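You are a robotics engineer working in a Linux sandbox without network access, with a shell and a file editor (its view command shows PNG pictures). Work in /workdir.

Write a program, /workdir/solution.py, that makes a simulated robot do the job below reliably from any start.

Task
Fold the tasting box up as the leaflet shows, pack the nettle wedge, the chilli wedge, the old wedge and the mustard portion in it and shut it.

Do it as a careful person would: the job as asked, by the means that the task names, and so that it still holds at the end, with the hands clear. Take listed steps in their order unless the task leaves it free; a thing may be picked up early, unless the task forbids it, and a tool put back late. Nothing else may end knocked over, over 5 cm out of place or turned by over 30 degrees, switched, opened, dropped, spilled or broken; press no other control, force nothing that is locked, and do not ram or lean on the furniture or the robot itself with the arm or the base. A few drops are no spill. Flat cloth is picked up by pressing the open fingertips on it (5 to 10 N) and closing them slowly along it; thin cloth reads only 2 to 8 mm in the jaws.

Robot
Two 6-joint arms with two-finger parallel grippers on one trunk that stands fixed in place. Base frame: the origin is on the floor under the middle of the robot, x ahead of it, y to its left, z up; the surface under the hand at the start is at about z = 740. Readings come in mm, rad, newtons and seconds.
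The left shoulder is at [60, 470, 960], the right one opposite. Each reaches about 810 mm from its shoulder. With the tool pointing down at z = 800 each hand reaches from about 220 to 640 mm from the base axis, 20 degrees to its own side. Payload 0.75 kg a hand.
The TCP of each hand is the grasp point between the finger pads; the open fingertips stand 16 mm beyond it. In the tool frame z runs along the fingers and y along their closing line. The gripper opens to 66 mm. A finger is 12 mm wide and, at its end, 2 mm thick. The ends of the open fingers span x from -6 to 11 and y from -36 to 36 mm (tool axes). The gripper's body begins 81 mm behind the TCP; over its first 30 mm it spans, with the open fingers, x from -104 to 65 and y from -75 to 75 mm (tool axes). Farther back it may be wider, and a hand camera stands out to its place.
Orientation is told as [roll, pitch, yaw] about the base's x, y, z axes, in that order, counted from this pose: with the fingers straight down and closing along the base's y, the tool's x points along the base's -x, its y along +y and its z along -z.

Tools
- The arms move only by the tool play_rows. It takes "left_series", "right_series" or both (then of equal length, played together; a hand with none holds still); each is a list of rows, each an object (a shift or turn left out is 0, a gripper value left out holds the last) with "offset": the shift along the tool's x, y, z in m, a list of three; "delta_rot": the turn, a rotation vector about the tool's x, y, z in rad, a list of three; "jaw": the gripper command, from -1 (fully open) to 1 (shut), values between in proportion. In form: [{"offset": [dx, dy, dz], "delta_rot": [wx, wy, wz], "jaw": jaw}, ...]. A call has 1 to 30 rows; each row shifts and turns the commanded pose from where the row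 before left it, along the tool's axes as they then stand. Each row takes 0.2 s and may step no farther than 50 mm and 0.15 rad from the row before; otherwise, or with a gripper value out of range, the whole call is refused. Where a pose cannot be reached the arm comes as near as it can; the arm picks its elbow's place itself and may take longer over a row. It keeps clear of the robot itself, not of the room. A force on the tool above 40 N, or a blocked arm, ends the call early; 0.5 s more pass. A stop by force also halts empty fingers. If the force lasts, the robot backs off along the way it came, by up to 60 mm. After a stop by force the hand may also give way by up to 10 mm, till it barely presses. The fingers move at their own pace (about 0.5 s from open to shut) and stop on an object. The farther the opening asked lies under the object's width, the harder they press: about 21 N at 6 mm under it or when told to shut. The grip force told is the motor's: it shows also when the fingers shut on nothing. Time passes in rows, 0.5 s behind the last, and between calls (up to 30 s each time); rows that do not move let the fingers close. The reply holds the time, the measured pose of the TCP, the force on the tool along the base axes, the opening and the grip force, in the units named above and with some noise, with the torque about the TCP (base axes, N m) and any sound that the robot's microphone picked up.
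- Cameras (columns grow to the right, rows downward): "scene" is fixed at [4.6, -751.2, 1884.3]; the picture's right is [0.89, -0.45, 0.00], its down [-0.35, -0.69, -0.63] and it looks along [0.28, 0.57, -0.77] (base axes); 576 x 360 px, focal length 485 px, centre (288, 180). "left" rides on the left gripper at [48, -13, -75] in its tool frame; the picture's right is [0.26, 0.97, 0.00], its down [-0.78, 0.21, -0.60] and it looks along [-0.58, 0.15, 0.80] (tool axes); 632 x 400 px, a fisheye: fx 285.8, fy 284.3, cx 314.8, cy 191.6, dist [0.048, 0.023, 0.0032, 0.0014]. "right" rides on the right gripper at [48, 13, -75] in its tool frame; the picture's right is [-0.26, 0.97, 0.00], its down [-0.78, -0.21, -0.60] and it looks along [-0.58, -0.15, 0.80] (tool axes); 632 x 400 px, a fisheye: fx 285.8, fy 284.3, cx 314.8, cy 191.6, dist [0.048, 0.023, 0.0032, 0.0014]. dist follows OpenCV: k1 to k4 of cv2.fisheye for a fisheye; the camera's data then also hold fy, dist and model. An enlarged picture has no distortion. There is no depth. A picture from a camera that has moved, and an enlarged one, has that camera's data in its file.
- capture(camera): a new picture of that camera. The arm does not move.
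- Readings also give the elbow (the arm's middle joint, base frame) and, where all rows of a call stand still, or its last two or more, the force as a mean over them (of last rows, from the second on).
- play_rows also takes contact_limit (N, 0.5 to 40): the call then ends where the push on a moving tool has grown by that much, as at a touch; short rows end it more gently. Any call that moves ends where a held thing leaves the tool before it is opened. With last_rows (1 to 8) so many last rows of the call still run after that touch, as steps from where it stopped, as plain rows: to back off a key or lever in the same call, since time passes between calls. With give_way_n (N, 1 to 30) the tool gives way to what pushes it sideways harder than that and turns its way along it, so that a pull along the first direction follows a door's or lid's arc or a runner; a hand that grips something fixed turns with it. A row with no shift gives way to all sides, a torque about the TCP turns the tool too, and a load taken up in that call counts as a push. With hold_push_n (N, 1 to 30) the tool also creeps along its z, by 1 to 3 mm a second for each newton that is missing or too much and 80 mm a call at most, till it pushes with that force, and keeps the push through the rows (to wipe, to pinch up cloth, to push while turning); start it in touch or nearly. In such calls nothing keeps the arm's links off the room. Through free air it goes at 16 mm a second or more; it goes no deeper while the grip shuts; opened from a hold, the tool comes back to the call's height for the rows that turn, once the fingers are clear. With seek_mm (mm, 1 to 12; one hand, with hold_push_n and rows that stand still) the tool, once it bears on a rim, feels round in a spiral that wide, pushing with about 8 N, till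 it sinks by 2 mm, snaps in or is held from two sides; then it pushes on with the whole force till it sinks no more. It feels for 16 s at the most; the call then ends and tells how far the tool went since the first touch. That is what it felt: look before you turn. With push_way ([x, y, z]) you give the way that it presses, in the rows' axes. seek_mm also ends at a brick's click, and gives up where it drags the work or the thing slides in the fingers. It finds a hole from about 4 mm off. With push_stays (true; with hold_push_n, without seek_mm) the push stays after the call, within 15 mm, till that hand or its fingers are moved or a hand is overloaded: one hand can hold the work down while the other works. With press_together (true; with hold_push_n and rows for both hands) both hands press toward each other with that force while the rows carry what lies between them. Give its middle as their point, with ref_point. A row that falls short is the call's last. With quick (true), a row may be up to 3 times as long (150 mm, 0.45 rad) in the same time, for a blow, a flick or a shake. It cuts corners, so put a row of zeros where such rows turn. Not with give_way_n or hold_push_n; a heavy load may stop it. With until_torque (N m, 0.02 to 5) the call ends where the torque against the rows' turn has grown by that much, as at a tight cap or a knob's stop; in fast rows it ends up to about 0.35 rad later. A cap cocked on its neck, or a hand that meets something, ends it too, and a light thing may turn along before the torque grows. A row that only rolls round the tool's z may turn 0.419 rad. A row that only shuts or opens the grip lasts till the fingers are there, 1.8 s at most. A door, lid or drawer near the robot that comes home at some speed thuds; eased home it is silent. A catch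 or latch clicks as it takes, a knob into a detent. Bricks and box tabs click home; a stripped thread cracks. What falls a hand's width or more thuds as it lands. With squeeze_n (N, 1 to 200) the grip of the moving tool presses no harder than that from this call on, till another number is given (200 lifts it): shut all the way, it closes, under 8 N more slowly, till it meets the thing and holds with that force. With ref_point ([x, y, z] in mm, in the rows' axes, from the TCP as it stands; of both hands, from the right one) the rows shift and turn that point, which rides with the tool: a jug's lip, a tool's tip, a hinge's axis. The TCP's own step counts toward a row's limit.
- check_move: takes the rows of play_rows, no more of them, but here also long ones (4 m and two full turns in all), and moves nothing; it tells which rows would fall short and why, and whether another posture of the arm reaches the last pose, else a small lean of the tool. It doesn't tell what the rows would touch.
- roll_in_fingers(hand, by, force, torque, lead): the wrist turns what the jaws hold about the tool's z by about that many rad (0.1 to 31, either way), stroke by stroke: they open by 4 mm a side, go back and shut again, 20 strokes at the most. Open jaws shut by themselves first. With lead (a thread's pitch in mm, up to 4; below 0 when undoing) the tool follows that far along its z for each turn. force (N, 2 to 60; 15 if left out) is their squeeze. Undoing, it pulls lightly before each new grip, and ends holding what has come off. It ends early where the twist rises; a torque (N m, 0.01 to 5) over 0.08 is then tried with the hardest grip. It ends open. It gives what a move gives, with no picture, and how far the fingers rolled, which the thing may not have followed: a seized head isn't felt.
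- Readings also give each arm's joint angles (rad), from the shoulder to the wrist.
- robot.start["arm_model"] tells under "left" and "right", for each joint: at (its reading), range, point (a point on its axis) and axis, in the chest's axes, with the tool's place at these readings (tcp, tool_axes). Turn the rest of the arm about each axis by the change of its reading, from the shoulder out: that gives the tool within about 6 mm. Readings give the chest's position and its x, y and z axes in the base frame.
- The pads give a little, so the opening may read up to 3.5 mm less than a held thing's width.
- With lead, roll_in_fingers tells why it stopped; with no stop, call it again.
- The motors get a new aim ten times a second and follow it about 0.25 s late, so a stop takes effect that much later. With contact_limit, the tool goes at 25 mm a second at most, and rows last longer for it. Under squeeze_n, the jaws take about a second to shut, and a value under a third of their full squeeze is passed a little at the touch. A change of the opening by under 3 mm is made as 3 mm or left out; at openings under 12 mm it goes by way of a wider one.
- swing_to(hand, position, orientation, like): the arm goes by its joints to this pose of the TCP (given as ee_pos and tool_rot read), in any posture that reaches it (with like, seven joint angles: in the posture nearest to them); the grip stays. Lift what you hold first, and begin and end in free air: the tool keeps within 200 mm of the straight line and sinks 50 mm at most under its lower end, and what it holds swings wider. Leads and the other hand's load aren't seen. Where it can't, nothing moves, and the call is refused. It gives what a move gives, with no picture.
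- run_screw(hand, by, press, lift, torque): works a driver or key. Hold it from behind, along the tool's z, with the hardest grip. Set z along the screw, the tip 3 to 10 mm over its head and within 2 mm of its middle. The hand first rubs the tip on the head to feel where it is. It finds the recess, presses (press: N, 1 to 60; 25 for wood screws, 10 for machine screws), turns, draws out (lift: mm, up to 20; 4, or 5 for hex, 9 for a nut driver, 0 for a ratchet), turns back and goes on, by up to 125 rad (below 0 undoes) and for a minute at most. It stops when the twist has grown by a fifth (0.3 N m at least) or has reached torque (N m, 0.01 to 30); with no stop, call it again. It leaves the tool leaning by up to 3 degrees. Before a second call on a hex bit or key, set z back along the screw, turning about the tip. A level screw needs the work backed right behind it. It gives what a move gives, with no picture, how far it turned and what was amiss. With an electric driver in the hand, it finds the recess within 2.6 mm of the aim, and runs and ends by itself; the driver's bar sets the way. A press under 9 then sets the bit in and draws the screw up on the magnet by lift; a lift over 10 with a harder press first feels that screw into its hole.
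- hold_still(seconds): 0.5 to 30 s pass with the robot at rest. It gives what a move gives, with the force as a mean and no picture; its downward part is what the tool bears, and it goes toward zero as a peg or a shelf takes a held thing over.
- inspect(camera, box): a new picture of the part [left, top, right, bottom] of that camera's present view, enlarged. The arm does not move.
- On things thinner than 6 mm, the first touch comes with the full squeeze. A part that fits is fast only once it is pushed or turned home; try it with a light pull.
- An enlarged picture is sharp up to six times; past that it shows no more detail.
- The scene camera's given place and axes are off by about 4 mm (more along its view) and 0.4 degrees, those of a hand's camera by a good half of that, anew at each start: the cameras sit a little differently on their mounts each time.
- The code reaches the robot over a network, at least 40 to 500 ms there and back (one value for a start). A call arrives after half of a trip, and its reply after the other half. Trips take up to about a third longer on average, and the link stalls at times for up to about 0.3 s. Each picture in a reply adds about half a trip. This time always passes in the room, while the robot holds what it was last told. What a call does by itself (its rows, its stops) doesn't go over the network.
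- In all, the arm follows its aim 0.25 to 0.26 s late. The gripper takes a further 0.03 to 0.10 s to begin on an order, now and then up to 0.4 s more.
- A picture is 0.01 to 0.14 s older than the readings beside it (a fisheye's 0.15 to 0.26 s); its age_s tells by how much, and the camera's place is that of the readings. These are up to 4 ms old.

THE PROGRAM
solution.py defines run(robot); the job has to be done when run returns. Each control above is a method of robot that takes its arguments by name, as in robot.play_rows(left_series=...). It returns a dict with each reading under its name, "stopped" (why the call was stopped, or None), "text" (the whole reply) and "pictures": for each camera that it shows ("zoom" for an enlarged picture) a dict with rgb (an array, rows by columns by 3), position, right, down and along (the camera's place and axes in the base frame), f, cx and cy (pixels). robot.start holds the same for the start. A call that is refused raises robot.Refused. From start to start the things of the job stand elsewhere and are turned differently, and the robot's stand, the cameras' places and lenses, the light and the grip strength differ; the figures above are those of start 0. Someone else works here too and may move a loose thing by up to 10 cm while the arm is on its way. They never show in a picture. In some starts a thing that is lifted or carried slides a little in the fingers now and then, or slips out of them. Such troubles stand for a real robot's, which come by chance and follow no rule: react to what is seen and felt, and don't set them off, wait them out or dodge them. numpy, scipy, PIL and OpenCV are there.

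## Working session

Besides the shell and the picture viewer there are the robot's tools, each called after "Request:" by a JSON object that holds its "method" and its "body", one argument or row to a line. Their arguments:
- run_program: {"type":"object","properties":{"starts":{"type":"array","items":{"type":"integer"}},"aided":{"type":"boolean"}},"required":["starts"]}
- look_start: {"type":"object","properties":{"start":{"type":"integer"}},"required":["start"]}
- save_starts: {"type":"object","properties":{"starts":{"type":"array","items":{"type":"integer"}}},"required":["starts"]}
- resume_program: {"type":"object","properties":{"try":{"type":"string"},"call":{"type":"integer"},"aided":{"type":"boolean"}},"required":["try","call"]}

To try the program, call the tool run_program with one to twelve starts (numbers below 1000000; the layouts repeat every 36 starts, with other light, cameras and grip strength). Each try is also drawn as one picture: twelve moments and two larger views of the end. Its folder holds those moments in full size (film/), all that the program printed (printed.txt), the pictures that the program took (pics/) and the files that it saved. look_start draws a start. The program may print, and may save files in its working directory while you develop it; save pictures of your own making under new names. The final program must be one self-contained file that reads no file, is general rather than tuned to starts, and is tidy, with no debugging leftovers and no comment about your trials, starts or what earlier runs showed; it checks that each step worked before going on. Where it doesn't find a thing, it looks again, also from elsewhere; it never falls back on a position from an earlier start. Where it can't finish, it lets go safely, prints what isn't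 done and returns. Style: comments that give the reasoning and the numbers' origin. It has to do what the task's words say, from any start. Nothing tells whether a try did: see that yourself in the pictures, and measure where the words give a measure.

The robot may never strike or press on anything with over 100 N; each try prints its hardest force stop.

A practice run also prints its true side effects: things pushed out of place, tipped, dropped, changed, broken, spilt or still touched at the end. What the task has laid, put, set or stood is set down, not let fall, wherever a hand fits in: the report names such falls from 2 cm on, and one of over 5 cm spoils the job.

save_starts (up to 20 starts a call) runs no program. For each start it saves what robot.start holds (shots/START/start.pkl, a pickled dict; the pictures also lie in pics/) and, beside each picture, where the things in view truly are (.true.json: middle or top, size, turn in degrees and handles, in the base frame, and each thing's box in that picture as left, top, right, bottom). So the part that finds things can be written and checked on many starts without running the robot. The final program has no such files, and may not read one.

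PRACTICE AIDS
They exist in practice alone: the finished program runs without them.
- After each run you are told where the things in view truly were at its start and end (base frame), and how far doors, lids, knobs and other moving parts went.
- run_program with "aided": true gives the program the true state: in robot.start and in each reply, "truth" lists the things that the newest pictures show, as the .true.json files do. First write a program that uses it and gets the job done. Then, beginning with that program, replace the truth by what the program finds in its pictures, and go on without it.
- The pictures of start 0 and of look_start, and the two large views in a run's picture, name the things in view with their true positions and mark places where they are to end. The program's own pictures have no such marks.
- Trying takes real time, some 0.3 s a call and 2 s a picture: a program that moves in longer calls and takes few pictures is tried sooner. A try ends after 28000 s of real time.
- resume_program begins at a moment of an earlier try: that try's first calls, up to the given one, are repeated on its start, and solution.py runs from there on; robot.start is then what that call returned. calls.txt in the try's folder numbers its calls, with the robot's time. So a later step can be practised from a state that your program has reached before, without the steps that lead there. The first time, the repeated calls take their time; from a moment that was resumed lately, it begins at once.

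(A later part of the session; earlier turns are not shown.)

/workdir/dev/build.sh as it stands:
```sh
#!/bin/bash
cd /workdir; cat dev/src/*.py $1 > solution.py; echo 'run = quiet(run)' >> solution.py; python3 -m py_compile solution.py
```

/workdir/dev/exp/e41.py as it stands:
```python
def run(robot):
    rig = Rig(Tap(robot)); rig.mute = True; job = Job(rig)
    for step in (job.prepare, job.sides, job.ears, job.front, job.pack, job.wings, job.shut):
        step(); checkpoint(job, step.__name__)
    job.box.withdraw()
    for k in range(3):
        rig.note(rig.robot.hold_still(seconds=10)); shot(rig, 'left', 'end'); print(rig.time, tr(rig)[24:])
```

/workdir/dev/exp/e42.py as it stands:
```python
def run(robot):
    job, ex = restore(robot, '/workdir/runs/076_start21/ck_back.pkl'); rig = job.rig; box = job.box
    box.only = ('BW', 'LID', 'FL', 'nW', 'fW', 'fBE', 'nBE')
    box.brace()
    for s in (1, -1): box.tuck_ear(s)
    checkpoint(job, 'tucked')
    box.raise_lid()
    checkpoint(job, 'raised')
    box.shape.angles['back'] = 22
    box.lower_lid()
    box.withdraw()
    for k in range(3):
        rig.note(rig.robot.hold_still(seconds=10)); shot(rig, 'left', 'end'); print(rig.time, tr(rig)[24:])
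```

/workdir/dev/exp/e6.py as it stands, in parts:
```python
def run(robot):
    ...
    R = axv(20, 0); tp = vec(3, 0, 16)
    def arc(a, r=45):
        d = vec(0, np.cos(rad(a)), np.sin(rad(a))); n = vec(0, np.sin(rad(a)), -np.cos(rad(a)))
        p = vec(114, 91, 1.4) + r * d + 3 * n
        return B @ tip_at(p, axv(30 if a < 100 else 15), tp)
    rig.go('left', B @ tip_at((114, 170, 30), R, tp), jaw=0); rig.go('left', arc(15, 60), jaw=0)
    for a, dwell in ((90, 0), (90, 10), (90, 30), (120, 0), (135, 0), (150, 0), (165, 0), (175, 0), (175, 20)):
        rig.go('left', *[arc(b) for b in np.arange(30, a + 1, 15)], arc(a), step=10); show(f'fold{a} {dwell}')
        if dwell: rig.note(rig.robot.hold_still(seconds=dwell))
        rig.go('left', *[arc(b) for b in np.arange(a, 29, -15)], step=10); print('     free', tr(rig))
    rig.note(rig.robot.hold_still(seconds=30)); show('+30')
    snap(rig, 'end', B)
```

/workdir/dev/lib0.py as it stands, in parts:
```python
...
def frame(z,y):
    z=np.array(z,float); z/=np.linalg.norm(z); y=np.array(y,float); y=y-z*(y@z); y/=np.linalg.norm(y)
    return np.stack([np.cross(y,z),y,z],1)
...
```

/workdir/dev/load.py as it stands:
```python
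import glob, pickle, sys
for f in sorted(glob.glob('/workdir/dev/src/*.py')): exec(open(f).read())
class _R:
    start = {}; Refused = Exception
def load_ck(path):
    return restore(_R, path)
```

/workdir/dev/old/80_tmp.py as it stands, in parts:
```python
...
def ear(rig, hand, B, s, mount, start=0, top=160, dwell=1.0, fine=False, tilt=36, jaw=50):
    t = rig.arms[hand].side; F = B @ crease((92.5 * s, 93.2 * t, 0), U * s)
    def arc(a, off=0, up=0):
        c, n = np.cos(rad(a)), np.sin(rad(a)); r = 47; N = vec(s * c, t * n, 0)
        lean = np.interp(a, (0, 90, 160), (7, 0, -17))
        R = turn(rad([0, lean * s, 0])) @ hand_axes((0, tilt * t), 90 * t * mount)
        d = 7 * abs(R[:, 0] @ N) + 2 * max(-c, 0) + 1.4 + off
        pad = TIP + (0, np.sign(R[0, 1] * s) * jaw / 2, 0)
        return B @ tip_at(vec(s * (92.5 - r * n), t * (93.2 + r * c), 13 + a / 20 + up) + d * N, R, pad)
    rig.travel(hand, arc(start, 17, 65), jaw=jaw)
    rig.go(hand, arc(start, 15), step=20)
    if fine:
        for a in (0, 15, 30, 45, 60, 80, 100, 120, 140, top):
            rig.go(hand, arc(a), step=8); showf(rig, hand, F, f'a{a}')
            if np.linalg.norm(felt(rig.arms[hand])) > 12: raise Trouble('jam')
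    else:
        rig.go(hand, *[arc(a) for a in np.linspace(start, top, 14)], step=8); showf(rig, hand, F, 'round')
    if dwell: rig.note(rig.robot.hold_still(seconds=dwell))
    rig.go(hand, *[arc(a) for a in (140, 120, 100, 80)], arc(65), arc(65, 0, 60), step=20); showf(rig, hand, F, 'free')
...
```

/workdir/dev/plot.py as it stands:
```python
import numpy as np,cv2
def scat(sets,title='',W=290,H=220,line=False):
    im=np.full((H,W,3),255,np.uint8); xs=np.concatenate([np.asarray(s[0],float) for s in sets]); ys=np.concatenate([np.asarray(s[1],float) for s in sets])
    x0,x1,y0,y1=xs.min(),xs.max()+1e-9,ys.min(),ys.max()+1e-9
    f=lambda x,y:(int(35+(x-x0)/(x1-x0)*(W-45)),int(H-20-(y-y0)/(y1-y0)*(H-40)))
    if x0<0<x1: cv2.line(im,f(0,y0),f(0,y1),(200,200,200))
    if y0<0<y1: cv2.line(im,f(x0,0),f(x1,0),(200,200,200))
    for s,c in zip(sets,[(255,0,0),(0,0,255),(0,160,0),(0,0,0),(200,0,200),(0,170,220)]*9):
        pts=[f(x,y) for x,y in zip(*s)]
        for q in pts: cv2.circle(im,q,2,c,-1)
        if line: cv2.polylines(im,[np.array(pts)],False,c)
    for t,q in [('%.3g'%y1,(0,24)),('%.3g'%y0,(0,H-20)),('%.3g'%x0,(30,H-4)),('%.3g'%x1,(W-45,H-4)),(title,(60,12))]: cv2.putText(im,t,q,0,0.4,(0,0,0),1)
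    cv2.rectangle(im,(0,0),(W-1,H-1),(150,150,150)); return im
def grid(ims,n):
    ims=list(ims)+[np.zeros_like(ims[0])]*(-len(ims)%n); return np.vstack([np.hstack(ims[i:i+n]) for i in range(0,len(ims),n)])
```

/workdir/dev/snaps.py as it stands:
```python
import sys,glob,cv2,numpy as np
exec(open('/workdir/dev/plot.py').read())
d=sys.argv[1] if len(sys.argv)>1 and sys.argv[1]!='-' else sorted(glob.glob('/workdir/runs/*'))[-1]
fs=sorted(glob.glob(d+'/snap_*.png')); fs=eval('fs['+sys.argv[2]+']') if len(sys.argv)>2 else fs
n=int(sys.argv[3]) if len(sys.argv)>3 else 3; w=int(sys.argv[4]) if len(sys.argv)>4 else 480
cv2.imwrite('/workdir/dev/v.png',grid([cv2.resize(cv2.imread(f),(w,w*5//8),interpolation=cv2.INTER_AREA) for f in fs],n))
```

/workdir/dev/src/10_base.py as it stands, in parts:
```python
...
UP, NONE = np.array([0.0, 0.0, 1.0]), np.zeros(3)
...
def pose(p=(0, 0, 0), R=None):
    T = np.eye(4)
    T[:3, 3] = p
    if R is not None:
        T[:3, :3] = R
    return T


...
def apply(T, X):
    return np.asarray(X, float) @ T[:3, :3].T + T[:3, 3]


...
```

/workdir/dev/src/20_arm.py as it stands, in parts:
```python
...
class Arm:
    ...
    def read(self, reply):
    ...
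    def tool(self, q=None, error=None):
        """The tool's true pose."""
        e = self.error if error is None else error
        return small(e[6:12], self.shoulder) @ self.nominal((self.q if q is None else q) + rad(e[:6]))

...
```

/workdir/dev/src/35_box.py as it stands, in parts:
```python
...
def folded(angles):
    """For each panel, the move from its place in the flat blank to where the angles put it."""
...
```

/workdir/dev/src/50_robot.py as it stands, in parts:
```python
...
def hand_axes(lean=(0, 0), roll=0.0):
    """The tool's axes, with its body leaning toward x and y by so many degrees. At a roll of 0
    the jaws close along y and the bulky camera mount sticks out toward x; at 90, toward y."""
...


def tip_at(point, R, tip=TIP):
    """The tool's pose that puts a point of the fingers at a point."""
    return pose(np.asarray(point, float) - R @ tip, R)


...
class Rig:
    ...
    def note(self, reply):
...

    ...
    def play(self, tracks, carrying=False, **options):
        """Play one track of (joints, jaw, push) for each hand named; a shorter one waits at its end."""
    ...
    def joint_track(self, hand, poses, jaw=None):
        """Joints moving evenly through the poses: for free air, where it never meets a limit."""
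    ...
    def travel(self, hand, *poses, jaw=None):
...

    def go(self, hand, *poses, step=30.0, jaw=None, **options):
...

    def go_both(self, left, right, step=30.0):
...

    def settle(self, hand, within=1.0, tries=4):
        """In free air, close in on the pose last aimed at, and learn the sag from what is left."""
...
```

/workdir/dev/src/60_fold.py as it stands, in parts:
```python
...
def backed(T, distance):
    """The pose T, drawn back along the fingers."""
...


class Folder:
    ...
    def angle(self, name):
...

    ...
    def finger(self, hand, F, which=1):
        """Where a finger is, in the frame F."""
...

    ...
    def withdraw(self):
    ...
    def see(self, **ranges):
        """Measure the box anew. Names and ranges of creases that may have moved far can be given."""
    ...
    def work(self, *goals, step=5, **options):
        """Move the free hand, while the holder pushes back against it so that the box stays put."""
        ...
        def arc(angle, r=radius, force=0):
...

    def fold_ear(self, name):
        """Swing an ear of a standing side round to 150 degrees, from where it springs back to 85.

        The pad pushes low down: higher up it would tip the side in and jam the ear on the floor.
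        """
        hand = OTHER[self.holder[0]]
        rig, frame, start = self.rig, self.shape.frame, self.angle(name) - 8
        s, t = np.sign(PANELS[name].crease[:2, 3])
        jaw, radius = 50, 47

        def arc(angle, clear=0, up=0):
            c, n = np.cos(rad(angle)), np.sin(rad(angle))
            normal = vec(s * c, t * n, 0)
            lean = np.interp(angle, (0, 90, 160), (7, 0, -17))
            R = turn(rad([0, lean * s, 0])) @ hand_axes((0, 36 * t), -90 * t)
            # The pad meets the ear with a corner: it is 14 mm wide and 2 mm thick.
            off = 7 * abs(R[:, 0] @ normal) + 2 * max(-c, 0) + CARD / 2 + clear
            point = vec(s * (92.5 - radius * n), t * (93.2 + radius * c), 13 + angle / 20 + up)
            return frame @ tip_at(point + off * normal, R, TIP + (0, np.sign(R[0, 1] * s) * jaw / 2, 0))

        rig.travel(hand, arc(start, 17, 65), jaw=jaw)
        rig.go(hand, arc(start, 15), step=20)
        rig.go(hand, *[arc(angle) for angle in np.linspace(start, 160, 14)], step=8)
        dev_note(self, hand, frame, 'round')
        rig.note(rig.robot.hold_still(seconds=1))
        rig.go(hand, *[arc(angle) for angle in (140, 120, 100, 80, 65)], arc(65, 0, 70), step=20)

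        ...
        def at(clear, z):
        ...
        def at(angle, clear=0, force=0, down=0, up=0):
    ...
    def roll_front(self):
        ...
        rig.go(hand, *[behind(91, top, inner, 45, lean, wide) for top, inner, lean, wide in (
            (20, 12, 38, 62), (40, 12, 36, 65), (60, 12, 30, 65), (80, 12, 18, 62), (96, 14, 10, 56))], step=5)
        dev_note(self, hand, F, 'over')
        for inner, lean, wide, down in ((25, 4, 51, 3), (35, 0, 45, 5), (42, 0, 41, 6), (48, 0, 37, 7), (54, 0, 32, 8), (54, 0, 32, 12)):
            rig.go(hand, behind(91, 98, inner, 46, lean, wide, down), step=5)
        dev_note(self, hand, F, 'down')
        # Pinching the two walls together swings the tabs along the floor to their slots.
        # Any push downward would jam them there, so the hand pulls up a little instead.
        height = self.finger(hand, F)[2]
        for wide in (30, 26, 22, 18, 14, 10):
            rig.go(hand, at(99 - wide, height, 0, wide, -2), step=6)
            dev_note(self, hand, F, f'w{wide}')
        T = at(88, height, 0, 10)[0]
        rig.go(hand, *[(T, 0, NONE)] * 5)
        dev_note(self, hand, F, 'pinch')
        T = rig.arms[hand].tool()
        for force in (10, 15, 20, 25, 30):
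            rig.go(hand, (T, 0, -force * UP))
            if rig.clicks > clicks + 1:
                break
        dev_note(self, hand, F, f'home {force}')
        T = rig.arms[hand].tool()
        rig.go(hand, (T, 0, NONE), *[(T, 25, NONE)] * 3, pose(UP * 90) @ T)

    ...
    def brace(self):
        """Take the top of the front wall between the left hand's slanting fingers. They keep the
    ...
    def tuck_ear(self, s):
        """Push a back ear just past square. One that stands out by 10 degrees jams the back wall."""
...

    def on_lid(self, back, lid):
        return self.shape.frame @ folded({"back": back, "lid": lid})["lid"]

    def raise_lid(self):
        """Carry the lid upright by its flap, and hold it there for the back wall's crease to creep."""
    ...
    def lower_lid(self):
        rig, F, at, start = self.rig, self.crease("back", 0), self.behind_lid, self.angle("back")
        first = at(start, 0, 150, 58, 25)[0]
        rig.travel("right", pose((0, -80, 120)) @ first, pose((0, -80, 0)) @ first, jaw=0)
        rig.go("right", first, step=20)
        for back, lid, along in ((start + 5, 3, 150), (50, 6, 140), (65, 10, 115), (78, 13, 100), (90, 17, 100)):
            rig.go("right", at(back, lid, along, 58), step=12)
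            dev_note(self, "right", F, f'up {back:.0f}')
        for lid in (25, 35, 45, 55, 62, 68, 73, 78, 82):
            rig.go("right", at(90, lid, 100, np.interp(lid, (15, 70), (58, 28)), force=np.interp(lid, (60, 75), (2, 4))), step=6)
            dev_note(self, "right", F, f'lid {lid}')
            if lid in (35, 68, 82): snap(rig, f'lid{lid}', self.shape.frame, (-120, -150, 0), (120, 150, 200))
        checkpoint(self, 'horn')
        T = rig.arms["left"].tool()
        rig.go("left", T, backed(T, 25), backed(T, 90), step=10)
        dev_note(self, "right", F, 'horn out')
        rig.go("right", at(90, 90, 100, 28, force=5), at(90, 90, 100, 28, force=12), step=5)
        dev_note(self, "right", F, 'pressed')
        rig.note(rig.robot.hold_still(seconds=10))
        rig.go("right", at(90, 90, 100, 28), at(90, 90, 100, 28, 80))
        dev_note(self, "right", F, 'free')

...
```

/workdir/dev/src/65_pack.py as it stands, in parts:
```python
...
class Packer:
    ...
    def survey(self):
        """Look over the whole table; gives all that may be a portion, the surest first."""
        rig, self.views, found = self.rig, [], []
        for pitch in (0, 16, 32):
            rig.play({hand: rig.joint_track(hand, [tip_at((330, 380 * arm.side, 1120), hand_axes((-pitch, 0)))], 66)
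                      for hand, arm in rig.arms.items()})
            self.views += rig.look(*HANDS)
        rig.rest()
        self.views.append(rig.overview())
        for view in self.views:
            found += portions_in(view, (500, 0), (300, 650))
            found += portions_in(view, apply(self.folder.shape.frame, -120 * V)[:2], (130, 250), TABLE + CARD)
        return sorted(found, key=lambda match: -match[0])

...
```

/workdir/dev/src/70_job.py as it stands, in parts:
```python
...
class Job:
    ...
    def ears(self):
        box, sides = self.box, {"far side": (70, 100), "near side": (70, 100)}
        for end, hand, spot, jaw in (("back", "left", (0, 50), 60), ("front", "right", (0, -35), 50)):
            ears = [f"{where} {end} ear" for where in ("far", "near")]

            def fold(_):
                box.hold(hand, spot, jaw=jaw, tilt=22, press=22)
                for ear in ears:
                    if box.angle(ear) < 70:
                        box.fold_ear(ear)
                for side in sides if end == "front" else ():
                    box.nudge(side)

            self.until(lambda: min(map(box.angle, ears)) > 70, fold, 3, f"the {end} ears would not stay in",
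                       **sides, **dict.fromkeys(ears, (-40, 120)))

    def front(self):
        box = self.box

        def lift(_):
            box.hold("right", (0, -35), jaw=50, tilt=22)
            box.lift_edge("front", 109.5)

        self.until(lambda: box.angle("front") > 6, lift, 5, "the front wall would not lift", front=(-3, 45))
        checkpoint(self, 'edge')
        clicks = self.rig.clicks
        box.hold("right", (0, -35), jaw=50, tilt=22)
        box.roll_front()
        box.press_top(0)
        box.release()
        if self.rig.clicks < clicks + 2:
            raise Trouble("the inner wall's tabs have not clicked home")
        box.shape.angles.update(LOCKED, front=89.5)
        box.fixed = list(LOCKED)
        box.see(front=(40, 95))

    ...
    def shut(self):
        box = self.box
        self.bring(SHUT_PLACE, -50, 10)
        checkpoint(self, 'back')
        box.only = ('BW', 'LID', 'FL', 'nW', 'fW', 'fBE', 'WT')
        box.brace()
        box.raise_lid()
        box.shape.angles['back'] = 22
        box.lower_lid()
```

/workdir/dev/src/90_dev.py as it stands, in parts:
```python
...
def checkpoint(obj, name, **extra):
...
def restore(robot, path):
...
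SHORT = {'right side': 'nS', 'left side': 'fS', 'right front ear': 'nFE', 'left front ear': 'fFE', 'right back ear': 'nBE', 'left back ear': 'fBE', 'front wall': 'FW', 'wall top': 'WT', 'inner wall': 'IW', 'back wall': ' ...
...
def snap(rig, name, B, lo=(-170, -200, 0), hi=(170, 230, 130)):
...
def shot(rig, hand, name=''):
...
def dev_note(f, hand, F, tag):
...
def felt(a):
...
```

```bash
cd /workdir; python3 - <<'E'
p='dev/src/60_fold.py'; s=open(p).read()
s=s.replace('''    def fold_ear(self, name):
        """Swing an ear of a standing side round to 150 degrees, from where it springs back to 85.
''','''    def fold_ear(self, name, top, dwell):
        """Swing an ear of a standing side nearly back against it; it springs back to about square.
''')
s=s.replace("np.linspace(start, 160, 14)], step=8)","np.linspace(start, top, 14)], step=8)")
s=s.replace("rig.note(rig.robot.hold_still(seconds=1))\n        rig.go(hand, *[arc(angle) for angle in (140","rig.note(rig.robot.hold_still(seconds=dwell))\n        dev_note(self, hand, frame, 'held')\n        rig.go(hand, *[arc(angle) for angle in (140")
old=s[s.index("        height = self.finger(hand, F)[2]\n"):s.index("        dev_note(self, hand, F, 'pinch')")]
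new='''        height = self.finger(hand, F)[2]
        for wide in (30, 26, 22, 18, 14, 10):
            rig.go(hand, at(99 - wide, height, 0, wide, -2), step=6)
            dev_note(self, hand, F, f'w{wide}')
        # That takes up to 21 N, more than a weak grip has; an outward pull adds half its force.
        for pull in (0, 6, 12, 17):
            T = at(99 - rig.arms[hand].width, height, 0, rig.arms[hand].width)[0]
            self.work(*[(T, 0, pull * (frame[:3, 1] + 0.3 * UP))] * 3)
            dev_note(self, hand, F, f'pull {pull}')
            if rig.arms[hand].width < 11:
                break
        self.work(*[(at(88, height, 0, 10)[0], 0, NONE)] * 3)
'''
s=s.replace(old,new)
s=s.replace('''    def on_lid(self, back, lid):''','''    def unbrace(self):
        T = self.rig.arms["left"].tool()
        self.rig.go("left", T, backed(T, 25), backed(T, 90), step=10)

    def on_lid(self, back, lid):''')
s=s.replace('''        T = rig.arms["left"].tool()
        rig.go("left", T, backed(T, 25), backed(T, 90), step=10)
        dev_note(self, "right", F, 'horn out')''','''        self.unbrace()
        dev_note(self, "right", F, 'horn out')''')
open(p,'w').write(s)
p='dev/src/65_pack.py'; s=open(p).read()
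s=s.replace('''        for pitch in (0, 16, 32):
            rig.play({hand: rig.joint_track(hand, [tip_at((330, 380 * arm.side, 1120), hand_axes((-pitch, 0)))], 66)''','''        for x, z, lean in ((300, 1060, 18), (330, 1120, 0), (330, 1120, -16), (330, 1120, -32)):
            rig.play({hand: rig.joint_track(hand, [tip_at((x, 380 * arm.side, z), hand_axes((lean, 0)))], 66)''')
open(p,'w').write(s)
p='dev/src/70_job.py'; s=open(p).read()
s=s.replace('''for end, hand, spot, jaw in (("back", "left", (0, 50), 60), ("front", "right", (0, -35), 50)):''','''for end, hand, spot, jaw, top, dwell in (("back", "left", (0, 50), 60, 163, 6), ("front", "right", (0, -35), 50, 160, 1)):''')
s=s.replace("box.fold_ear(ear)","box.fold_ear(ear, top, dwell)")
s=s.replace('lift, 5, "the front wall','lift, 10, "the front wall')
s=s.replace('''        box.only = ('BW', 'LID', 'FL', 'nW', 'fW', 'fBE', 'WT')
        box.brace()
        box.raise_lid()
        box.shape.angles['back'] = 22
        box.lower_lid()''','''        box.only = ('BW', 'LID', 'FL', 'nW', 'fW', 'fBE', 'nBE')
        box.brace()
        for s in (1, -1):
            box.tuck_ear(s)
        box.raise_lid()
        box.unbrace()
        box.see(back=(0, 60), lid=(0, 40))
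        checkpoint(self, 'raised')
        box.brace()
        box.lower_lid()''')
open(p,'w').write(s)
E
dev/build.sh dev/exp/e41.py
```

```text
(no output)
```

Request:
{"method": "run_program", "body": {
  "starts": [21,0],
  "aided": true
}}

```text
start 21: the program ran to its end; ended at 1735 s after 846 calls; force stops 0; side effects: none; picture: runs/078_start21/film.png
truly, at the start (base frame, mm): tasting box middle [406.0, 74.0, 741.0], turned 153.0 degrees; nettle wedge middle [477.0, 370.0, 752.0], turned 145.0 degrees; tasting box inside top [405.0, 73.0, 743.0], turned 153.0 degrees; chilli wedge middle [322.0, 412.0, 752.0], turned -116.0 degrees; old wedge middle [557.0, -402.0, 752.0], turned 85.0 degrees; mustard portion middle [464.0, -352.0, 752.0], turned 117.0 degrees; tasting box right front ear middle [355.0, 237.0, 741.0], turned to -0.0 degrees (shut 90.0, open 0.0); tasting box right side middle [300.0, 127.0, 741.0], turned to 0.0 degrees (shut 90.0, open 0.0); tasting box front wall middle [461.0, 185.0, 741.0], turned to -0.0 degrees (shut 90.0, open 0.0); tasting box wall top middle [475.0, 211.0, 741.0], turned to -0.0 degrees (shut 90.0, open 0.0); tasting box inner wall middle [488.0, 238.0, 741.0], turned to -0.0 degrees (shut 90.0, open 0.0); tasting box lid middle [298.0, -141.0, 741.0], turned to 0.0 degrees (shut 90.0, open 0.0); tasting box back wall middle [351.0, -36.0, 741.0], turned to -0.0 degrees (shut 90.0, open 0.0); tasting box right lid wing middle [200.0, -96.0, 741.0], turned to 0.0 degrees (shut 90.0, open 0.0); tasting box right back ear middle [246.0, 18.0, 741.0], turned to 0.0 degrees (shut 90.0, open 0.0); tasting box left lid wing middle [393.0, -193.0, 741.0], turned to 0.0 degrees (shut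 90.0, open 0.0)
truly, at the end (base frame, mm): tasting box middle [391.0, 16.0, 741.0], turned -179.0 degrees; nettle wedge middle [425.0, 54.0, 755.0], turned 43.0 degrees; tasting box inside top [391.0, 14.0, 743.0], turned -179.0 degrees; chilli wedge middle [359.0, 52.0, 755.0], turned 140.0 degrees; old wedge middle [425.0, -20.0, 755.0], turned -43.0 degrees; mustard portion middle [349.0, -27.0, 755.0], turned -15.0 degrees; tasting box lid flap middle [393.0, -52.0, 977.0], turned to 18.5 degrees (shut 90.0, open 0.0); tasting box lid middle [393.0, -90.0, 870.0], turned to 55.5 degrees (shut 90.0, open 0.0); tasting box right lid wing middle [307.0, -70.0, 868.0], turned to 93.2 degrees (shut 90.0, open 0.0); tasting box left lid wing middle [479.0, -67.0, 868.0], turned to 92.5 degrees (shut 90.0, open 0.0); tasting box wall top middle [390.0, 110.0, 794.0], turned to 94.2 degrees (shut 90.0, open 0.0); tasting box inner wall middle [390.0, 106.0, 768.0], turned to 85.0 degrees (shut 90.0, open 0.0); tasting box front wall middle [390.0, 113.0, 768.0], turned to 89.5 degrees (shut 90.0, open 0.0); tasting box back wall middle [393.0, -98.0, 762.0], turned to 50.2 degrees (shut 90.0, open 0.0); tasting box right back ear middle [331.0, -79.0, 768.0], turned to 88.5 degrees (shut 90.0, open 0.0); tasting box right side middle [300.0, 15.0, 768.0], turned to 89.7 degrees (shut 90.0, open 0.0)
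truly, parts that move: tasting box right front ear turns from 90 (shut) to 0 (open) degrees: -0 at the start, -47.2 to 152.1 on the way, 89.6 at the end; tasting box right side turns from 90 (shut) to 0 (open) degrees: 0 at the start, 0 to 151.5 on the way, 89.7 at the end; tasting box front wall turns from 90 (shut) to 0 (open) degrees: -0 at the start, -0 to 90.5 on the way, 89.5 at the end; tasting box wall top turns from 90 (shut) to 0 (open) degrees: -0 at the start, -1.1 to 97.5 on the way, 94.2 at the end; tasting box inner wall turns from 90 (shut) to 0 (open) degrees: -0 at the start, -1 to 99.3 on the way, 85 at the end; tasting box lid turns from 90 (shut) to 0 (open) degrees: 0 at the start, -1.4 to 91.7 on the way, 55.5 at the end; tasting box back wall turns from 90 (shut) to 0 (open) degrees: -0 at the start, -0.3 to 90.6 on the way, 50.2 at the end; tasting box right lid wing turns from 90 (shut) to 0 (open) degrees: 0 at the start, 0 to 157.1 on the way, 93.2 at the end
1735.0  1 t0 nS=90? fS=90? nFE=90 fFE=90 nBE=90? fBE=94? FW=90 WT=94 IW=85 BW=50 LID=56 nW=93 fW=92 FL=18

start 0: the program ran to its end; ended at 1861 s after 863 calls; force stops 0; side effects: none; picture: runs/078_start0/film.png
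truly, at the start (base frame, mm): tasting box middle [350.0, 127.0, 741.0], turned -164.0 degrees; nettle wedge middle [540.0, 332.0, 752.0], turned -100.0 degrees; tasting box inside top [351.0, 126.0, 743.0], turned -164.0 degrees; chilli wedge middle [288.0, 472.0, 752.0], turned -60.0 degrees; old wedge middle [564.0, -279.0, 752.0], turned -173.0 degrees; mustard portion middle [281.0, -340.0, 752.0], turned -65.0 degrees; tasting box right lid wing middle [316.0, -138.0, 741.0], turned to 0.0 degrees (shut 90.0, open 0.0); tasting box lid middle [419.0, -104.0, 741.0], turned to 0.0 degrees (shut 90.0, open 0.0); tasting box right back ear middle [272.0, -24.0, 741.0], turned to 0.0 degrees (shut 90.0, open 0.0); tasting box back wall middle [385.0, 9.0, 741.0], turned to -0.0 degrees (shut 90.0, open 0.0); tasting box front wall middle [316.0, 245.0, 741.0], turned to -0.0 degrees (shut 90.0, open 0.0); tasting box wall top middle [307.0, 274.0, 741.0], turned to -0.0 degrees (shut 90.0, open 0.0); tasting box left front ear middle [429.0, 278.0, 741.0], turned to -0.0 degrees (shut 90.0, open 0.0); tasting box inner wall middle [299.0, 302.0, 741.0], turned to 0.0 degrees (shut 90.0, open 0.0); tasting box left side middle [464.0, 161.0, 741.0], turned to 0.0 degrees (shut 90.0, open 0.0); tasting box lid flap middle [451.0, -213.0, 741.0], turned to 0.0 degrees (shut 90.0, open 0.0)
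truly, at the end (base frame, mm): tasting box middle [403.0, 14.0, 741.0], turned -178.0 degrees; nettle wedge middle [439.0, 52.0, 755.0], turned 43.0 degrees; tasting box inside top [403.0, 12.0, 743.0], turned -178.0 degrees; chilli wedge middle [365.0, 48.0, 755.0], turned 141.0 degrees; old wedge middle [436.0, -16.0, 755.0], turned -43.0 degrees; mustard portion middle [358.0, -32.0, 755.0], turned 164.0 degrees; tasting box lid flap middle [405.0, -60.0, 979.0], turned to 11.7 degrees (shut 90.0, open 0.0); tasting box lid middle [406.0, -93.0, 871.0], turned to 54.7 degrees (shut 90.0, open 0.0); tasting box right lid wing middle [320.0, -75.0, 869.0], turned to 92.0 degrees (shut 90.0, open 0.0); tasting box wall top middle [400.0, 107.0, 795.0], turned to 90.0 degrees (shut 90.0, open 0.0); tasting box left lid wing middle [492.0, -69.0, 869.0], turned to 93.3 degrees (shut 90.0, open 0.0); tasting box inner wall middle [400.0, 104.0, 768.0], turned to 89.2 degrees (shut 90.0, open 0.0); tasting box front wall middle [400.0, 111.0, 768.0], turned to 89.5 degrees (shut 90.0, open 0.0); tasting box back wall middle [407.0, -100.0, 762.0], turned to 50.1 degrees (shut 90.0, open 0.0); tasting box right back ear middle [344.0, -82.0, 768.0], turned to 88.4 degrees (shut 90.0, open 0.0); tasting box right side middle [311.0, 11.0, 768.0], turned to 89.2 degrees (shut 90.0, open 0.0)
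truly, parts that move: tasting box right lid wing turns from 90 (shut) to 0 (open) degrees: 0 at the start, 0 to 155.4 on the way, 92 at the end; tasting box lid turns from 90 (shut) to 0 (open) degrees: 0 at the start, -1.1 to 90.3 on the way, 54.7 at the end; tasting box right back ear turns from 90 (shut) to 0 (open) degrees: 0 at the start, -46.1 to 155 on the way, 88.4 at the end; tasting box back wall turns from 90 (shut) to 0 (open) degrees: -0 at the start, -0.1 to 90.6 on the way, 50.1 at the end; tasting box front wall turns from 90 (shut) to 0 (open) degrees: -0 at the start, -0 to 90.5 on the way, 89.5 at the end; tasting box wall top turns from 90 (shut) to 0 (open) degrees: -0 at the start, -0.1 to 97.5 on the way, 90 at the end; tasting box left front ear turns from 90 (shut) to 0 (open) degrees: -0 at the start, -47 to 159.3 on the way, 89.6 at the end; tasting box inner wall turns from 90 (shut) to 0 (open) degrees: 0 at the start, -0.1 to 108.9 on the way, 89.2 at the end
1860.2  2 t0 nS=89? fS=90? nFE=90 fFE=90 nBE=90? fBE=96? FW=90 WT=90 IW=89 BW=50 LID=55 nW=92 fW=93 FL=12
```

```bash
cd /workdir; for s in 21 0; do sed -n '/CHECKPOINT wings/,$p' runs/078_start$s/log.txt | cut -c1-170; done; grep -h -E 'held:|pull|pinch|home' runs/078_start*/log.txt | cut -c1-150; python3 dev/snaps.py runs/078_start21 0:4 2 700
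```

```text
CHECKPOINT wings call 770
SEE 779 [390.7   8.1   0.3] n379 fS=91(90) fBE=97(93) nS=89(89) nBE=93(89) FW=90(90) fW=95(93) nW=94(94) FL=78(72) box [384.0, 8.0, 741.0] 0 t0 nS=
CHECKPOINT back call 779
  brace: in(-10.6,50.7) out(2.8,37.5) g2 F[ 0.1 -0.3 -6.5] nBE=89 fBE=93
  tuck: in(45.1,29.2) out(45.1,29.2) g25 F[-2.4 -2.7  2.9] nBE=89 fBE=101
  tuck: in(-43.8,28.6) out(-43.8,28.6) g26 F[-1.7 -2.2  3.2] nBE=99 fBE=94
  lifted: in(222.8,83.3) out(225.0,83.3) g15 F[ 2.9 -2.   5. ] LID=8 FL=74
  lifted: in(202.0,128.5) out(204.2,128.9) g14 F[ 1.4 -1.   2.9] LID=13 FL=69
  lifted: in(171.9,168.1) out(174.0,168.8) g14 F[0.2 0.1 1.6] LID=14 FL=65
  lifted: in(131.9,201.7) out(133.8,202.7) g14 F[ 1.  -0.9  0.5] LID=14 FL=60
  lifted: in(88.4,225.5) out(90.4,226.8) g14 F[ 0.  -0.3 -0.3] LID=14 FL=56
  lifted: in(39.5,240.3) out(41.3,241.9) g15 F[ 1.  -1.2 -1.4] LID=14 FL=53
  back: in(171.0,169.3) out(173.2,170.1) g12 F[-1.1  0.5 -1.2] LID=3 FL=67
  let go: in(132.1,218.6) out(170.4,230.9) g0 F[ 0.7  1.8 -0.5] FL=67
   call 804 play_rows [] stopped in row 7 (left hand): the held thing left the tool; the commanded pose is now the measured one
SEE 811 [390.6   8.1   0.1] n405 fS=91(90) fBE=99(94) nS=90(89) nBE=94(90) FW=90(90) fW=95(93) nW=95(94) FL=72(67) BW=25(-0) LID=-4(-1) box [384.0, 8.0, 741.0] 0 t0 nS=
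CHECKPOINT raised call 811
  brace: in(-9.9,51.3) out(3.5,38.3) g3 F[-1.1 -0.7 -7.6] FL=67
  up 30: in(173.9,106.7) out(173.9,106.7) g26 F[ 0.  -0.6  0.6] LID=0 FL=67
  up 50: in(115.6,157.7) out(115.6,157.7) g26 F[-0.9 -0.  -1.3] LID=4 FL=67
  up 65: in(57.1,161.1) out(57.1,161.1) g26 F[-3.6  1.8 -2.6] LID=7 FL=67
  up 78: in(12.6,154.8) out(12.6,154.8) g26 F[-0.7  0.1 -1.2] BW=81 LID=7 FL=67
  up 90: in(-24.3,151.9) out(-24.3,151.9) g26 F[-2.   0.1 -1.2] BW=90 LID=14 FL=67
  lid 25: in(-40.9,149.0) out(-40.9,149.0) g25 F[-2.8  1.2 -3. ] BW=90 LID=24 FL=67
  lid 35: in(-56.3,140.3) out(-56.3,140.3) g26 F[-2.3  1.  -3. ] BW=90 LID=33 FL=67
  lid 45: in(-69.5,130.0) out(-69.5,130.0) g26 F[-3.4  1.7 -4.1] BW=90 LID=43 FL=67
  lid 55: in(-82.1,115.3) out(-82.1,115.3) g26 F[ 0.3 -0.4 -1.6] BW=90 LID=54 FL=67
  lid 62: in(-88.2,105.9) out(-88.2,105.9) g26 F[-1.4  0.6 -3.4] BW=90 LID=60 FL=67
  lid 68: in(-92.0,99.1) out(-92.0,99.1) g26 F[-5.1  2.8 -7.7] BW=90 LID=64 FL=67
  lid 73: in(-94.2,99.0) out(-94.2,99.0) g26 F[-11.4   6.2 -16.2] BW=90 LID=64 FL=67
  lid 78: in(-97.0,99.0) out(-97.0,99.0) g26 F[-16.1   8.9 -23.6] BW=90 LID=64 FL=67
  lid 82: in(-98.7,98.8) out(-98.7,98.8) g26 F[-20.2  11.5 -29.5] BW=91 LID=64 FL=67
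CHECKPOINT horn call 835
  horn out: in(-101.0,76.0) out(-101.0,76.0) g26 F[ 1.6 -1.7 -5.2] BW=88 LID=80 FL=23
  pressed: in(-98.5,57.9) out(-98.5,57.9) g25 F[ -2.9   1.5 -14.1] nBE=90 BW=88 LID=91 FL=2
  free: in(-102.0,136.4) out(-102.0,136.4) g26 F[ 3.1 -1.8  1.2] LID=61 FL=17
CHECKPOINT shut call 839
1713.0  1 t0 nS=90? fS=90? nFE=90 fFE=90 nBE=90? fBE=94? FW=90 WT=94 IW=85 BW=50 LID=56 nW=93 fW=92 FL=18
1724.0  1 t0 nS=90? fS=90? nFE=90 fFE=90 nBE=90? fBE=94? FW=90 WT=94 IW=85 BW=50 LID=56 nW=93 fW=92 FL=18
1735.0  1 t0 nS=90? fS=90? nFE=90 fFE=90 nBE=90? fBE=94? FW=90 WT=94 IW=85 BW=50 LID=56 nW=93 fW=92 FL=18
CHECKPOINT wings call 785
SEE 794 [392.7   8.4   0.6] n418 fS=91(90) fBE=98(95) nS=89(89) nBE=94(91) FW=89(90) fW=96(94) nW=91(92) FL=69(72) box [394.0, 6.0, 741.0] 0 t0 nS=
CHECKPOINT back call 794
  brace: in(-10.7,50.9) out(3.1,37.4) g2 F[-0.6 -0.9 -7.2] nBE=91 fBE=95
  tuck: in(46.7,30.3) out(46.7,30.3) g17 F[ 0.2  1.2 -0.8] nBE=91
  tuck: in(-45.6,29.9) out(-45.6,29.9) g16 F[ 1.1  2.3 -1.8] nBE=98
  lifted: in(226.0,86.4) out(228.3,86.1) g13 F[1.4 0.2 2.2] LID=8 FL=64
  lifted: in(204.6,134.6) out(206.9,134.6) g13 F[-1.3  2.4 -0.8] LID=12 FL=61 TILT2
  lifted: in(173.1,175.7) out(175.3,176.1) g13 F[-2.9  1.7 -0.1] LID=14 FL=57 TILT2
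  lifted: in(131.5,209.2) out(133.7,209.9) g14 F[-4.   2.2 -0.5] LID=14 FL=52
  lifted: in(80.9,232.5) out(82.9,233.6) g13 F[-3.5  1.8 -0.5] LID=13 FL=47
  lifted: in(28.0,244.9) out(29.8,246.2) g13 F[-4.   2.  -0.8] LID=12 FL=43
  back: in(167.7,177.1) out(169.9,177.6) g13 F[-1.  -0.2 -1.5] FL=57
  let go: in(141.4,230.8) out(180.9,237.9) g0 F[-1.2 -0.4  0.3] FL=60
   call 820 play_rows [] stopped in row 6 (left hand): the held thing left the tool; the commanded pose is now the measured one
SEE 827 [393.1   9.1   0.6] n414 fS=91(90) fBE=98(96) nS=90(89) nBE=96(91) FW=90(90) fW=95(94) nW=92(92) FL=64(60) BW=26(-0) LID=0(-1) box [394.0, 7.0, 741.0] 1 t0 nS=
CHECKPOINT raised call 827
  brace: in(-8.7,52.5) out(5.3,38.7) g3 F[ -6.3  -4.7 -12.3] FL=60
  up 31: in(172.3,112.7) out(172.3,112.7) g16 F[-3.6  3.2 -3.8] FL=60
  up 50: in(116.4,157.2) out(116.4,157.2) g16 F[-3.4  2.6 -2.7] LID=3 FL=60
  up 65: in(57.5,159.4) out(57.5,159.4) g16 F[-3.7  2.1 -1.6] LID=5 FL=60
  up 78: in(14.1,153.3) out(14.1,153.3) g16 F[-3.5  2.2 -1.8] BW=81 LID=6 FL=60
  up 90: in(-23.6,151.0) out(-23.6,151.0) g16 F[-4.2  2.  -1.9] BW=90 LID=14 FL=60
  lid 25: in(-39.8,147.0) out(-39.8,147.0) g16 F[-3.1  1.2 -2. ] BW=90 LID=23 FL=60
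  lid 35: in(-54.5,138.8) out(-54.5,138.8) g16 F[-4.2  1.8 -3. ] BW=90 LID=33 FL=60
  lid 45: in(-67.2,128.3) out(-67.2,128.3) g16 F[-6.1  3.1 -4.6] BW=90 LID=42 FL=60
  lid 55: in(-79.0,115.0) out(-79.0,115.0) g16 F[-5.2  2.8 -4.4] BW=90 LID=53 FL=60
  lid 62: in(-85.5,104.4) out(-85.5,104.4) g16 F[-5.1  2.7 -4.6] BW=90 LID=60 FL=60
  lid 68: in(-88.7,97.5) out(-88.7,97.5) g16 F[-9.2  5.2 -9.2] BW=90 LID=64 FL=60
  lid 73: in(-91.5,97.1) out(-91.5,97.1) g16 F[-13.1   7.  -16.1] BW=90 LID=64 FL=60
  lid 78: in(-92.4,96.9) out(-92.4,96.9) g16 F[-21.4  12.3 -25.6] BW=91 LID=64 FL=59
  lid 82: in(-94.3,96.8) out(-94.3,96.8) g16 F[-24.2  13.7 -30.6] BW=91 LID=64 FL=58
CHECKPOINT horn call 852
  horn out: in(-98.0,73.1) out(-98.0,73.1) g16 F[ 0.2 -1.5 -4.2] nBE=90 BW=89 LID=81 FL=12
  pressed: in(-96.8,57.6) out(-96.8,57.6) g16 F[ -4.2   2.  -14.7] nBE=90 BW=89 LID=90 FL=1
  free: in(-97.6,137.4) out(-97.6,137.4) g16 F[-3.5  1.6 -2.4] LID=60 FL=12
CHECKPOINT shut call 856
1838.0  2 t0 nS=89? fS=90? nFE=90 fFE=90 nBE=90? fBE=96? FW=90 WT=90 IW=89 BW=50 LID=55 nW=92 fW=93 FL=12
1849.1  2 t0 nS=89? fS=90? nFE=90 fFE=90 nBE=90? fBE=96? FW=90 WT=90 IW=89 BW=50 LID=55 nW=92 fW=93 FL=12
1860.2  2 t0 nS=89? fS=90? nFE=90 fFE=90 nBE=90? fBE=96? FW=90 WT=90 IW=89 BW=50 LID=55 nW=92 fW=93 FL=12
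  held: in(30.3,2.9) out(77.6,17.6) g0 F[-3.1 -3.8  2.4] fS=81 fBE=162
  held: in(-71.9,17.7) out(-24.4,3.5) g0 F[-1.   0.5 -0.5] nS=81 fS=81 nBE=155 fBE=96
  held: in(29.1,3.9) out(76.5,18.7) g0 F[-0.9 -0.1 -0.9] fFE=159 nBE=91
  held: in(-70.0,18.4) out(-22.4,4.3) g0 F[-0.4 -2.1 -2.6] nFE=153 fFE=87 nBE=91
  pull 0: in(-8.6,12.7) out(-0.1,12.7) g20 F[-2.7 -3.1 -6.2] nFE=90 nBE=91 FW=90 WT=71 IW=109
  pinch: in(-8.5,12.7) out(-0.0,12.7) g20 F[-2.  -2.8 -5.7] nFE=90 nBE=91 FW=90 WT=71 IW=109
  home 30: in(-8.4,10.7) out(0.1,10.7) g21 F[  1.2   1.2 -26.8] nFE=90 nBE=91 FW=90 WT=81 IW=100
  held: in(29.3,3.3) out(77.0,17.9) g0 F[ 3.9  5.7 -4.2] fS=80 fBE=159
  held: in(-70.7,17.8) out(-23.0,3.3) g0 F[-1.3  1.  -0.7] nS=81 fS=80 nBE=153 fBE=94
  held: in(25.5,2.8) out(73.3,17.1) g0 F[ 3.5 -3.9 -3.5] fFE=157 nBE=90 fBE=94
  held: in(-68.7,16.9) out(-20.9,2.5) g0 F[-1.3 -2.4 -1. ] nFE=152 fFE=86 nBE=90 fBE=94
  pull 0: in(-8.0,8.5) out(0.2,8.6) g33 F[0.5 0.  0.1] nFE=90 fFE=90 nBE=90 fBE=94 FW=90 WT=82 IW=99
  pinch: in(-8.0,8.5) out(0.2,8.6) g33 F[-0.  -0.3 -0.4] nFE=90 fFE=90 nBE=90 fBE=94 FW=90 WT=82 IW=99
  home 10: in(-7.9,8.7) out(0.3,8.8) g33 F[ -0.2  -0.1 -10.3] nFE=90 fFE=90 nBE=90 fBE=94 FW=90 WT=82 IW=99
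```

View /workdir/dev/v.png

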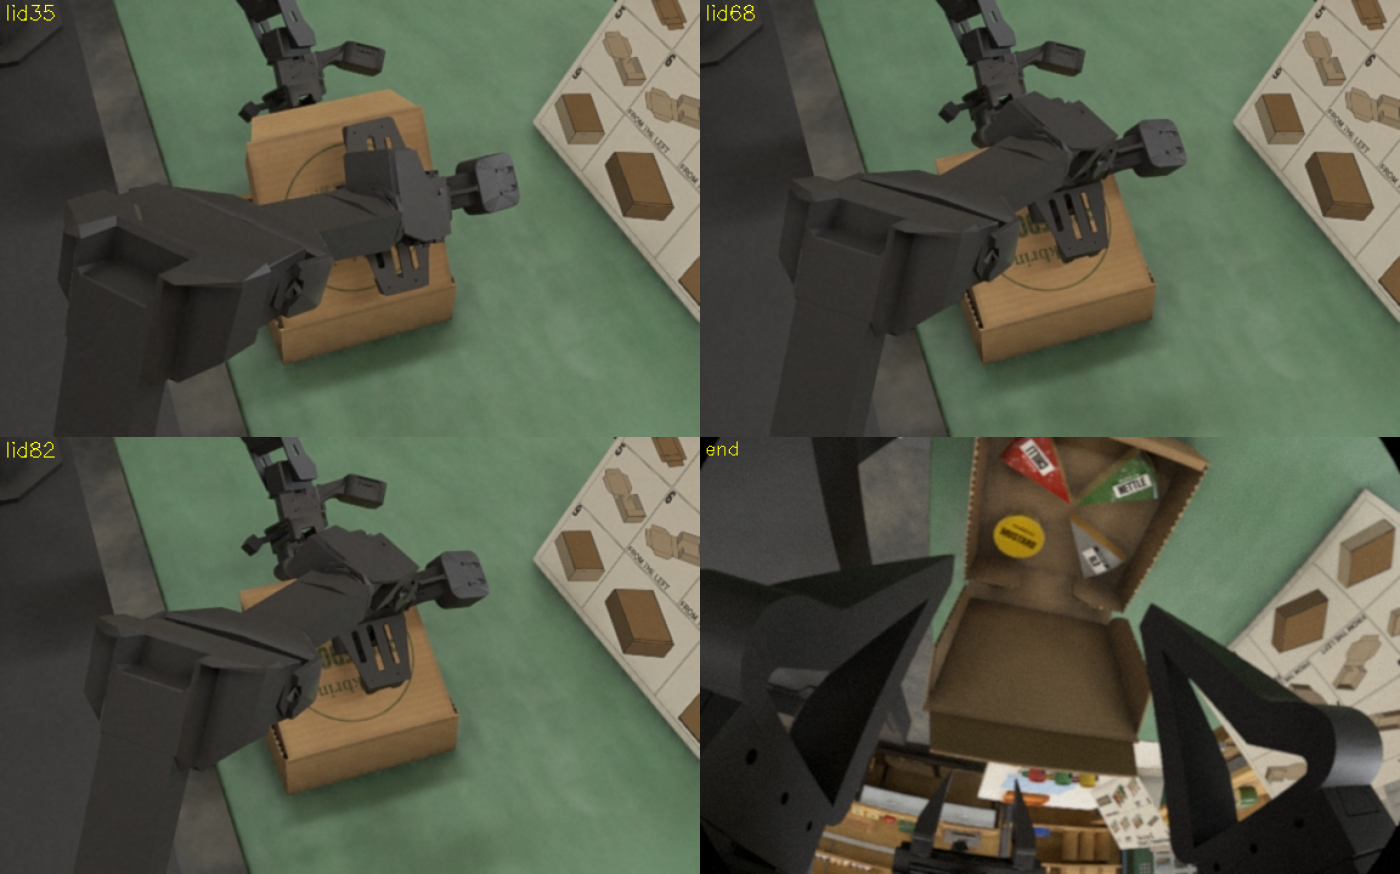

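```bash
cd /workdir
cat > dev/exp/e43.py <<'E'
def note2(box, tag):
    rig = box.rig; F = box.shape.frame; b = rig.robot.truth['tasting box']
    print(tag, 'L', box.finger('left', F)[1:], felt(rig.arms['left'])[1:], 'R', box.finger('right', F)[1:], felt(rig.arms['right'])[1:], 'box', b['centre'][:2], b['tilt'],
          ' '.join(f"{SHORT[k]}={t['now']:.0f}" + ('' if t['n'] == rig.robot.n else '?') for k, t in rig.robot.truth.items() if k in ('lid', 'back wall', 'lid flap')))
def run(robot):
    job, ex = restore(robot, '/workdir/runs/078_start21/ck_raised.pkl'); rig = job.rig; box = job.box; rig.mute = True
    box.brace()
    at, start, flap0 = box.behind_lid, box.angle('back'), box.angle('flap')
    first = at(start, 0, 150, 58, 25)[0]
    rig.travel("right", pose((0, -80, 120)) @ first, pose((0, -80, 0)) @ first, jaw=0)
    rig.go("right", first, step=20)
    rig.go("right", *[at(back, lid, along, 58) for back, lid, along in ((start + 5, 3, 150), (50, 6, 140), (65, 10, 115), (78, 13, 100), (90, 17, 100))], step=12)
    def press(lid, force=2): return at(90, lid, np.interp(lid, (20, 50), (100, 125)), np.interp(lid, (15, 70), (58, 28)), force=force)
    rig.go("right", *[press(lid) for lid in (25, 35, 45, 55)], step=8); note2(box, 'lid55')
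    checkpoint(job, 'lid55')
    box.unbrace(); note2(box, 'unbraced')
    def on_flap(lid, flap, r=34, clear=1.5, force=0):
        move = box.shape.frame @ folded({'back': 90, 'lid': lid, 'flap': flap})['flap']
        return tip_at(apply(move, (0, -332.7 - r, -clear)), box.shape.frame[:3, :3] @ hand_axes((0, 50))), 0, force * move[:3, 2]
    rig.go('left', on_flap(55, 65, 34, 25), step=20); rig.settle('left')
    for lid, flap, r, force in ((55, 68, 34, 0), (61, 80, 34, 1), (67, 93, 34, 2), (71, 102, 34, 3), (74, 107, 34, 3), (77, 106, 30, 3), (81, 101, 22, 3)):
        rig.go_both([on_flap(lid, flap, r, force=force)], [press(lid)], step=5); note2(box, f'{lid}/{flap}')
    snap(rig, 'tucked', box.shape.frame, (-120, -150, 0), (120, 150, 200))
    T = rig.arms['left'].tool(); rig.go('left', backed(T, 15), backed(T, 80), step=10); note2(box, 'left out')
    for lid, force in ((85, 2), (88, 3), (90, 4), (90, 8), (90, 14)):
        rig.go('right', press(lid, force), step=5); note2(box, f'press {lid} {force}')
    rig.note(rig.robot.hold_still(seconds=10)); note2(box, 'held')
    rig.go('right', press(90, 0), at(90, 90, 125, 28, 10), step=5); note2(box, 'off')
    rig.go('right', at(90, 90, 125, 28, 80)); note2(box, 'off')
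    box.withdraw()
    for k in range(4):
        rig.note(rig.robot.hold_still(seconds=15)); shot(rig, 'left', 'end'); note2(box, 'end')
    snap(rig, 'end', box.shape.frame, (-120, -150, 0), (120, 150, 200))
E
dev/build.sh dev/exp/e43.py; cat > /tmp/d.py <<'E'
exec(open('/workdir/dev/exp/e43.py').read())
note2 = lambda *a: None
E
python3 dev/dry.py /tmp/d.py 2>&1 | tail
```

```text
left [-45.  18.  81. -87.  39.  13.] [-23.  33. 117. -13.  73.  43.]
right [-13.   8.  67.  13.  41. -62.] [ 50.  46. 124.  84.  79.  40.]
```

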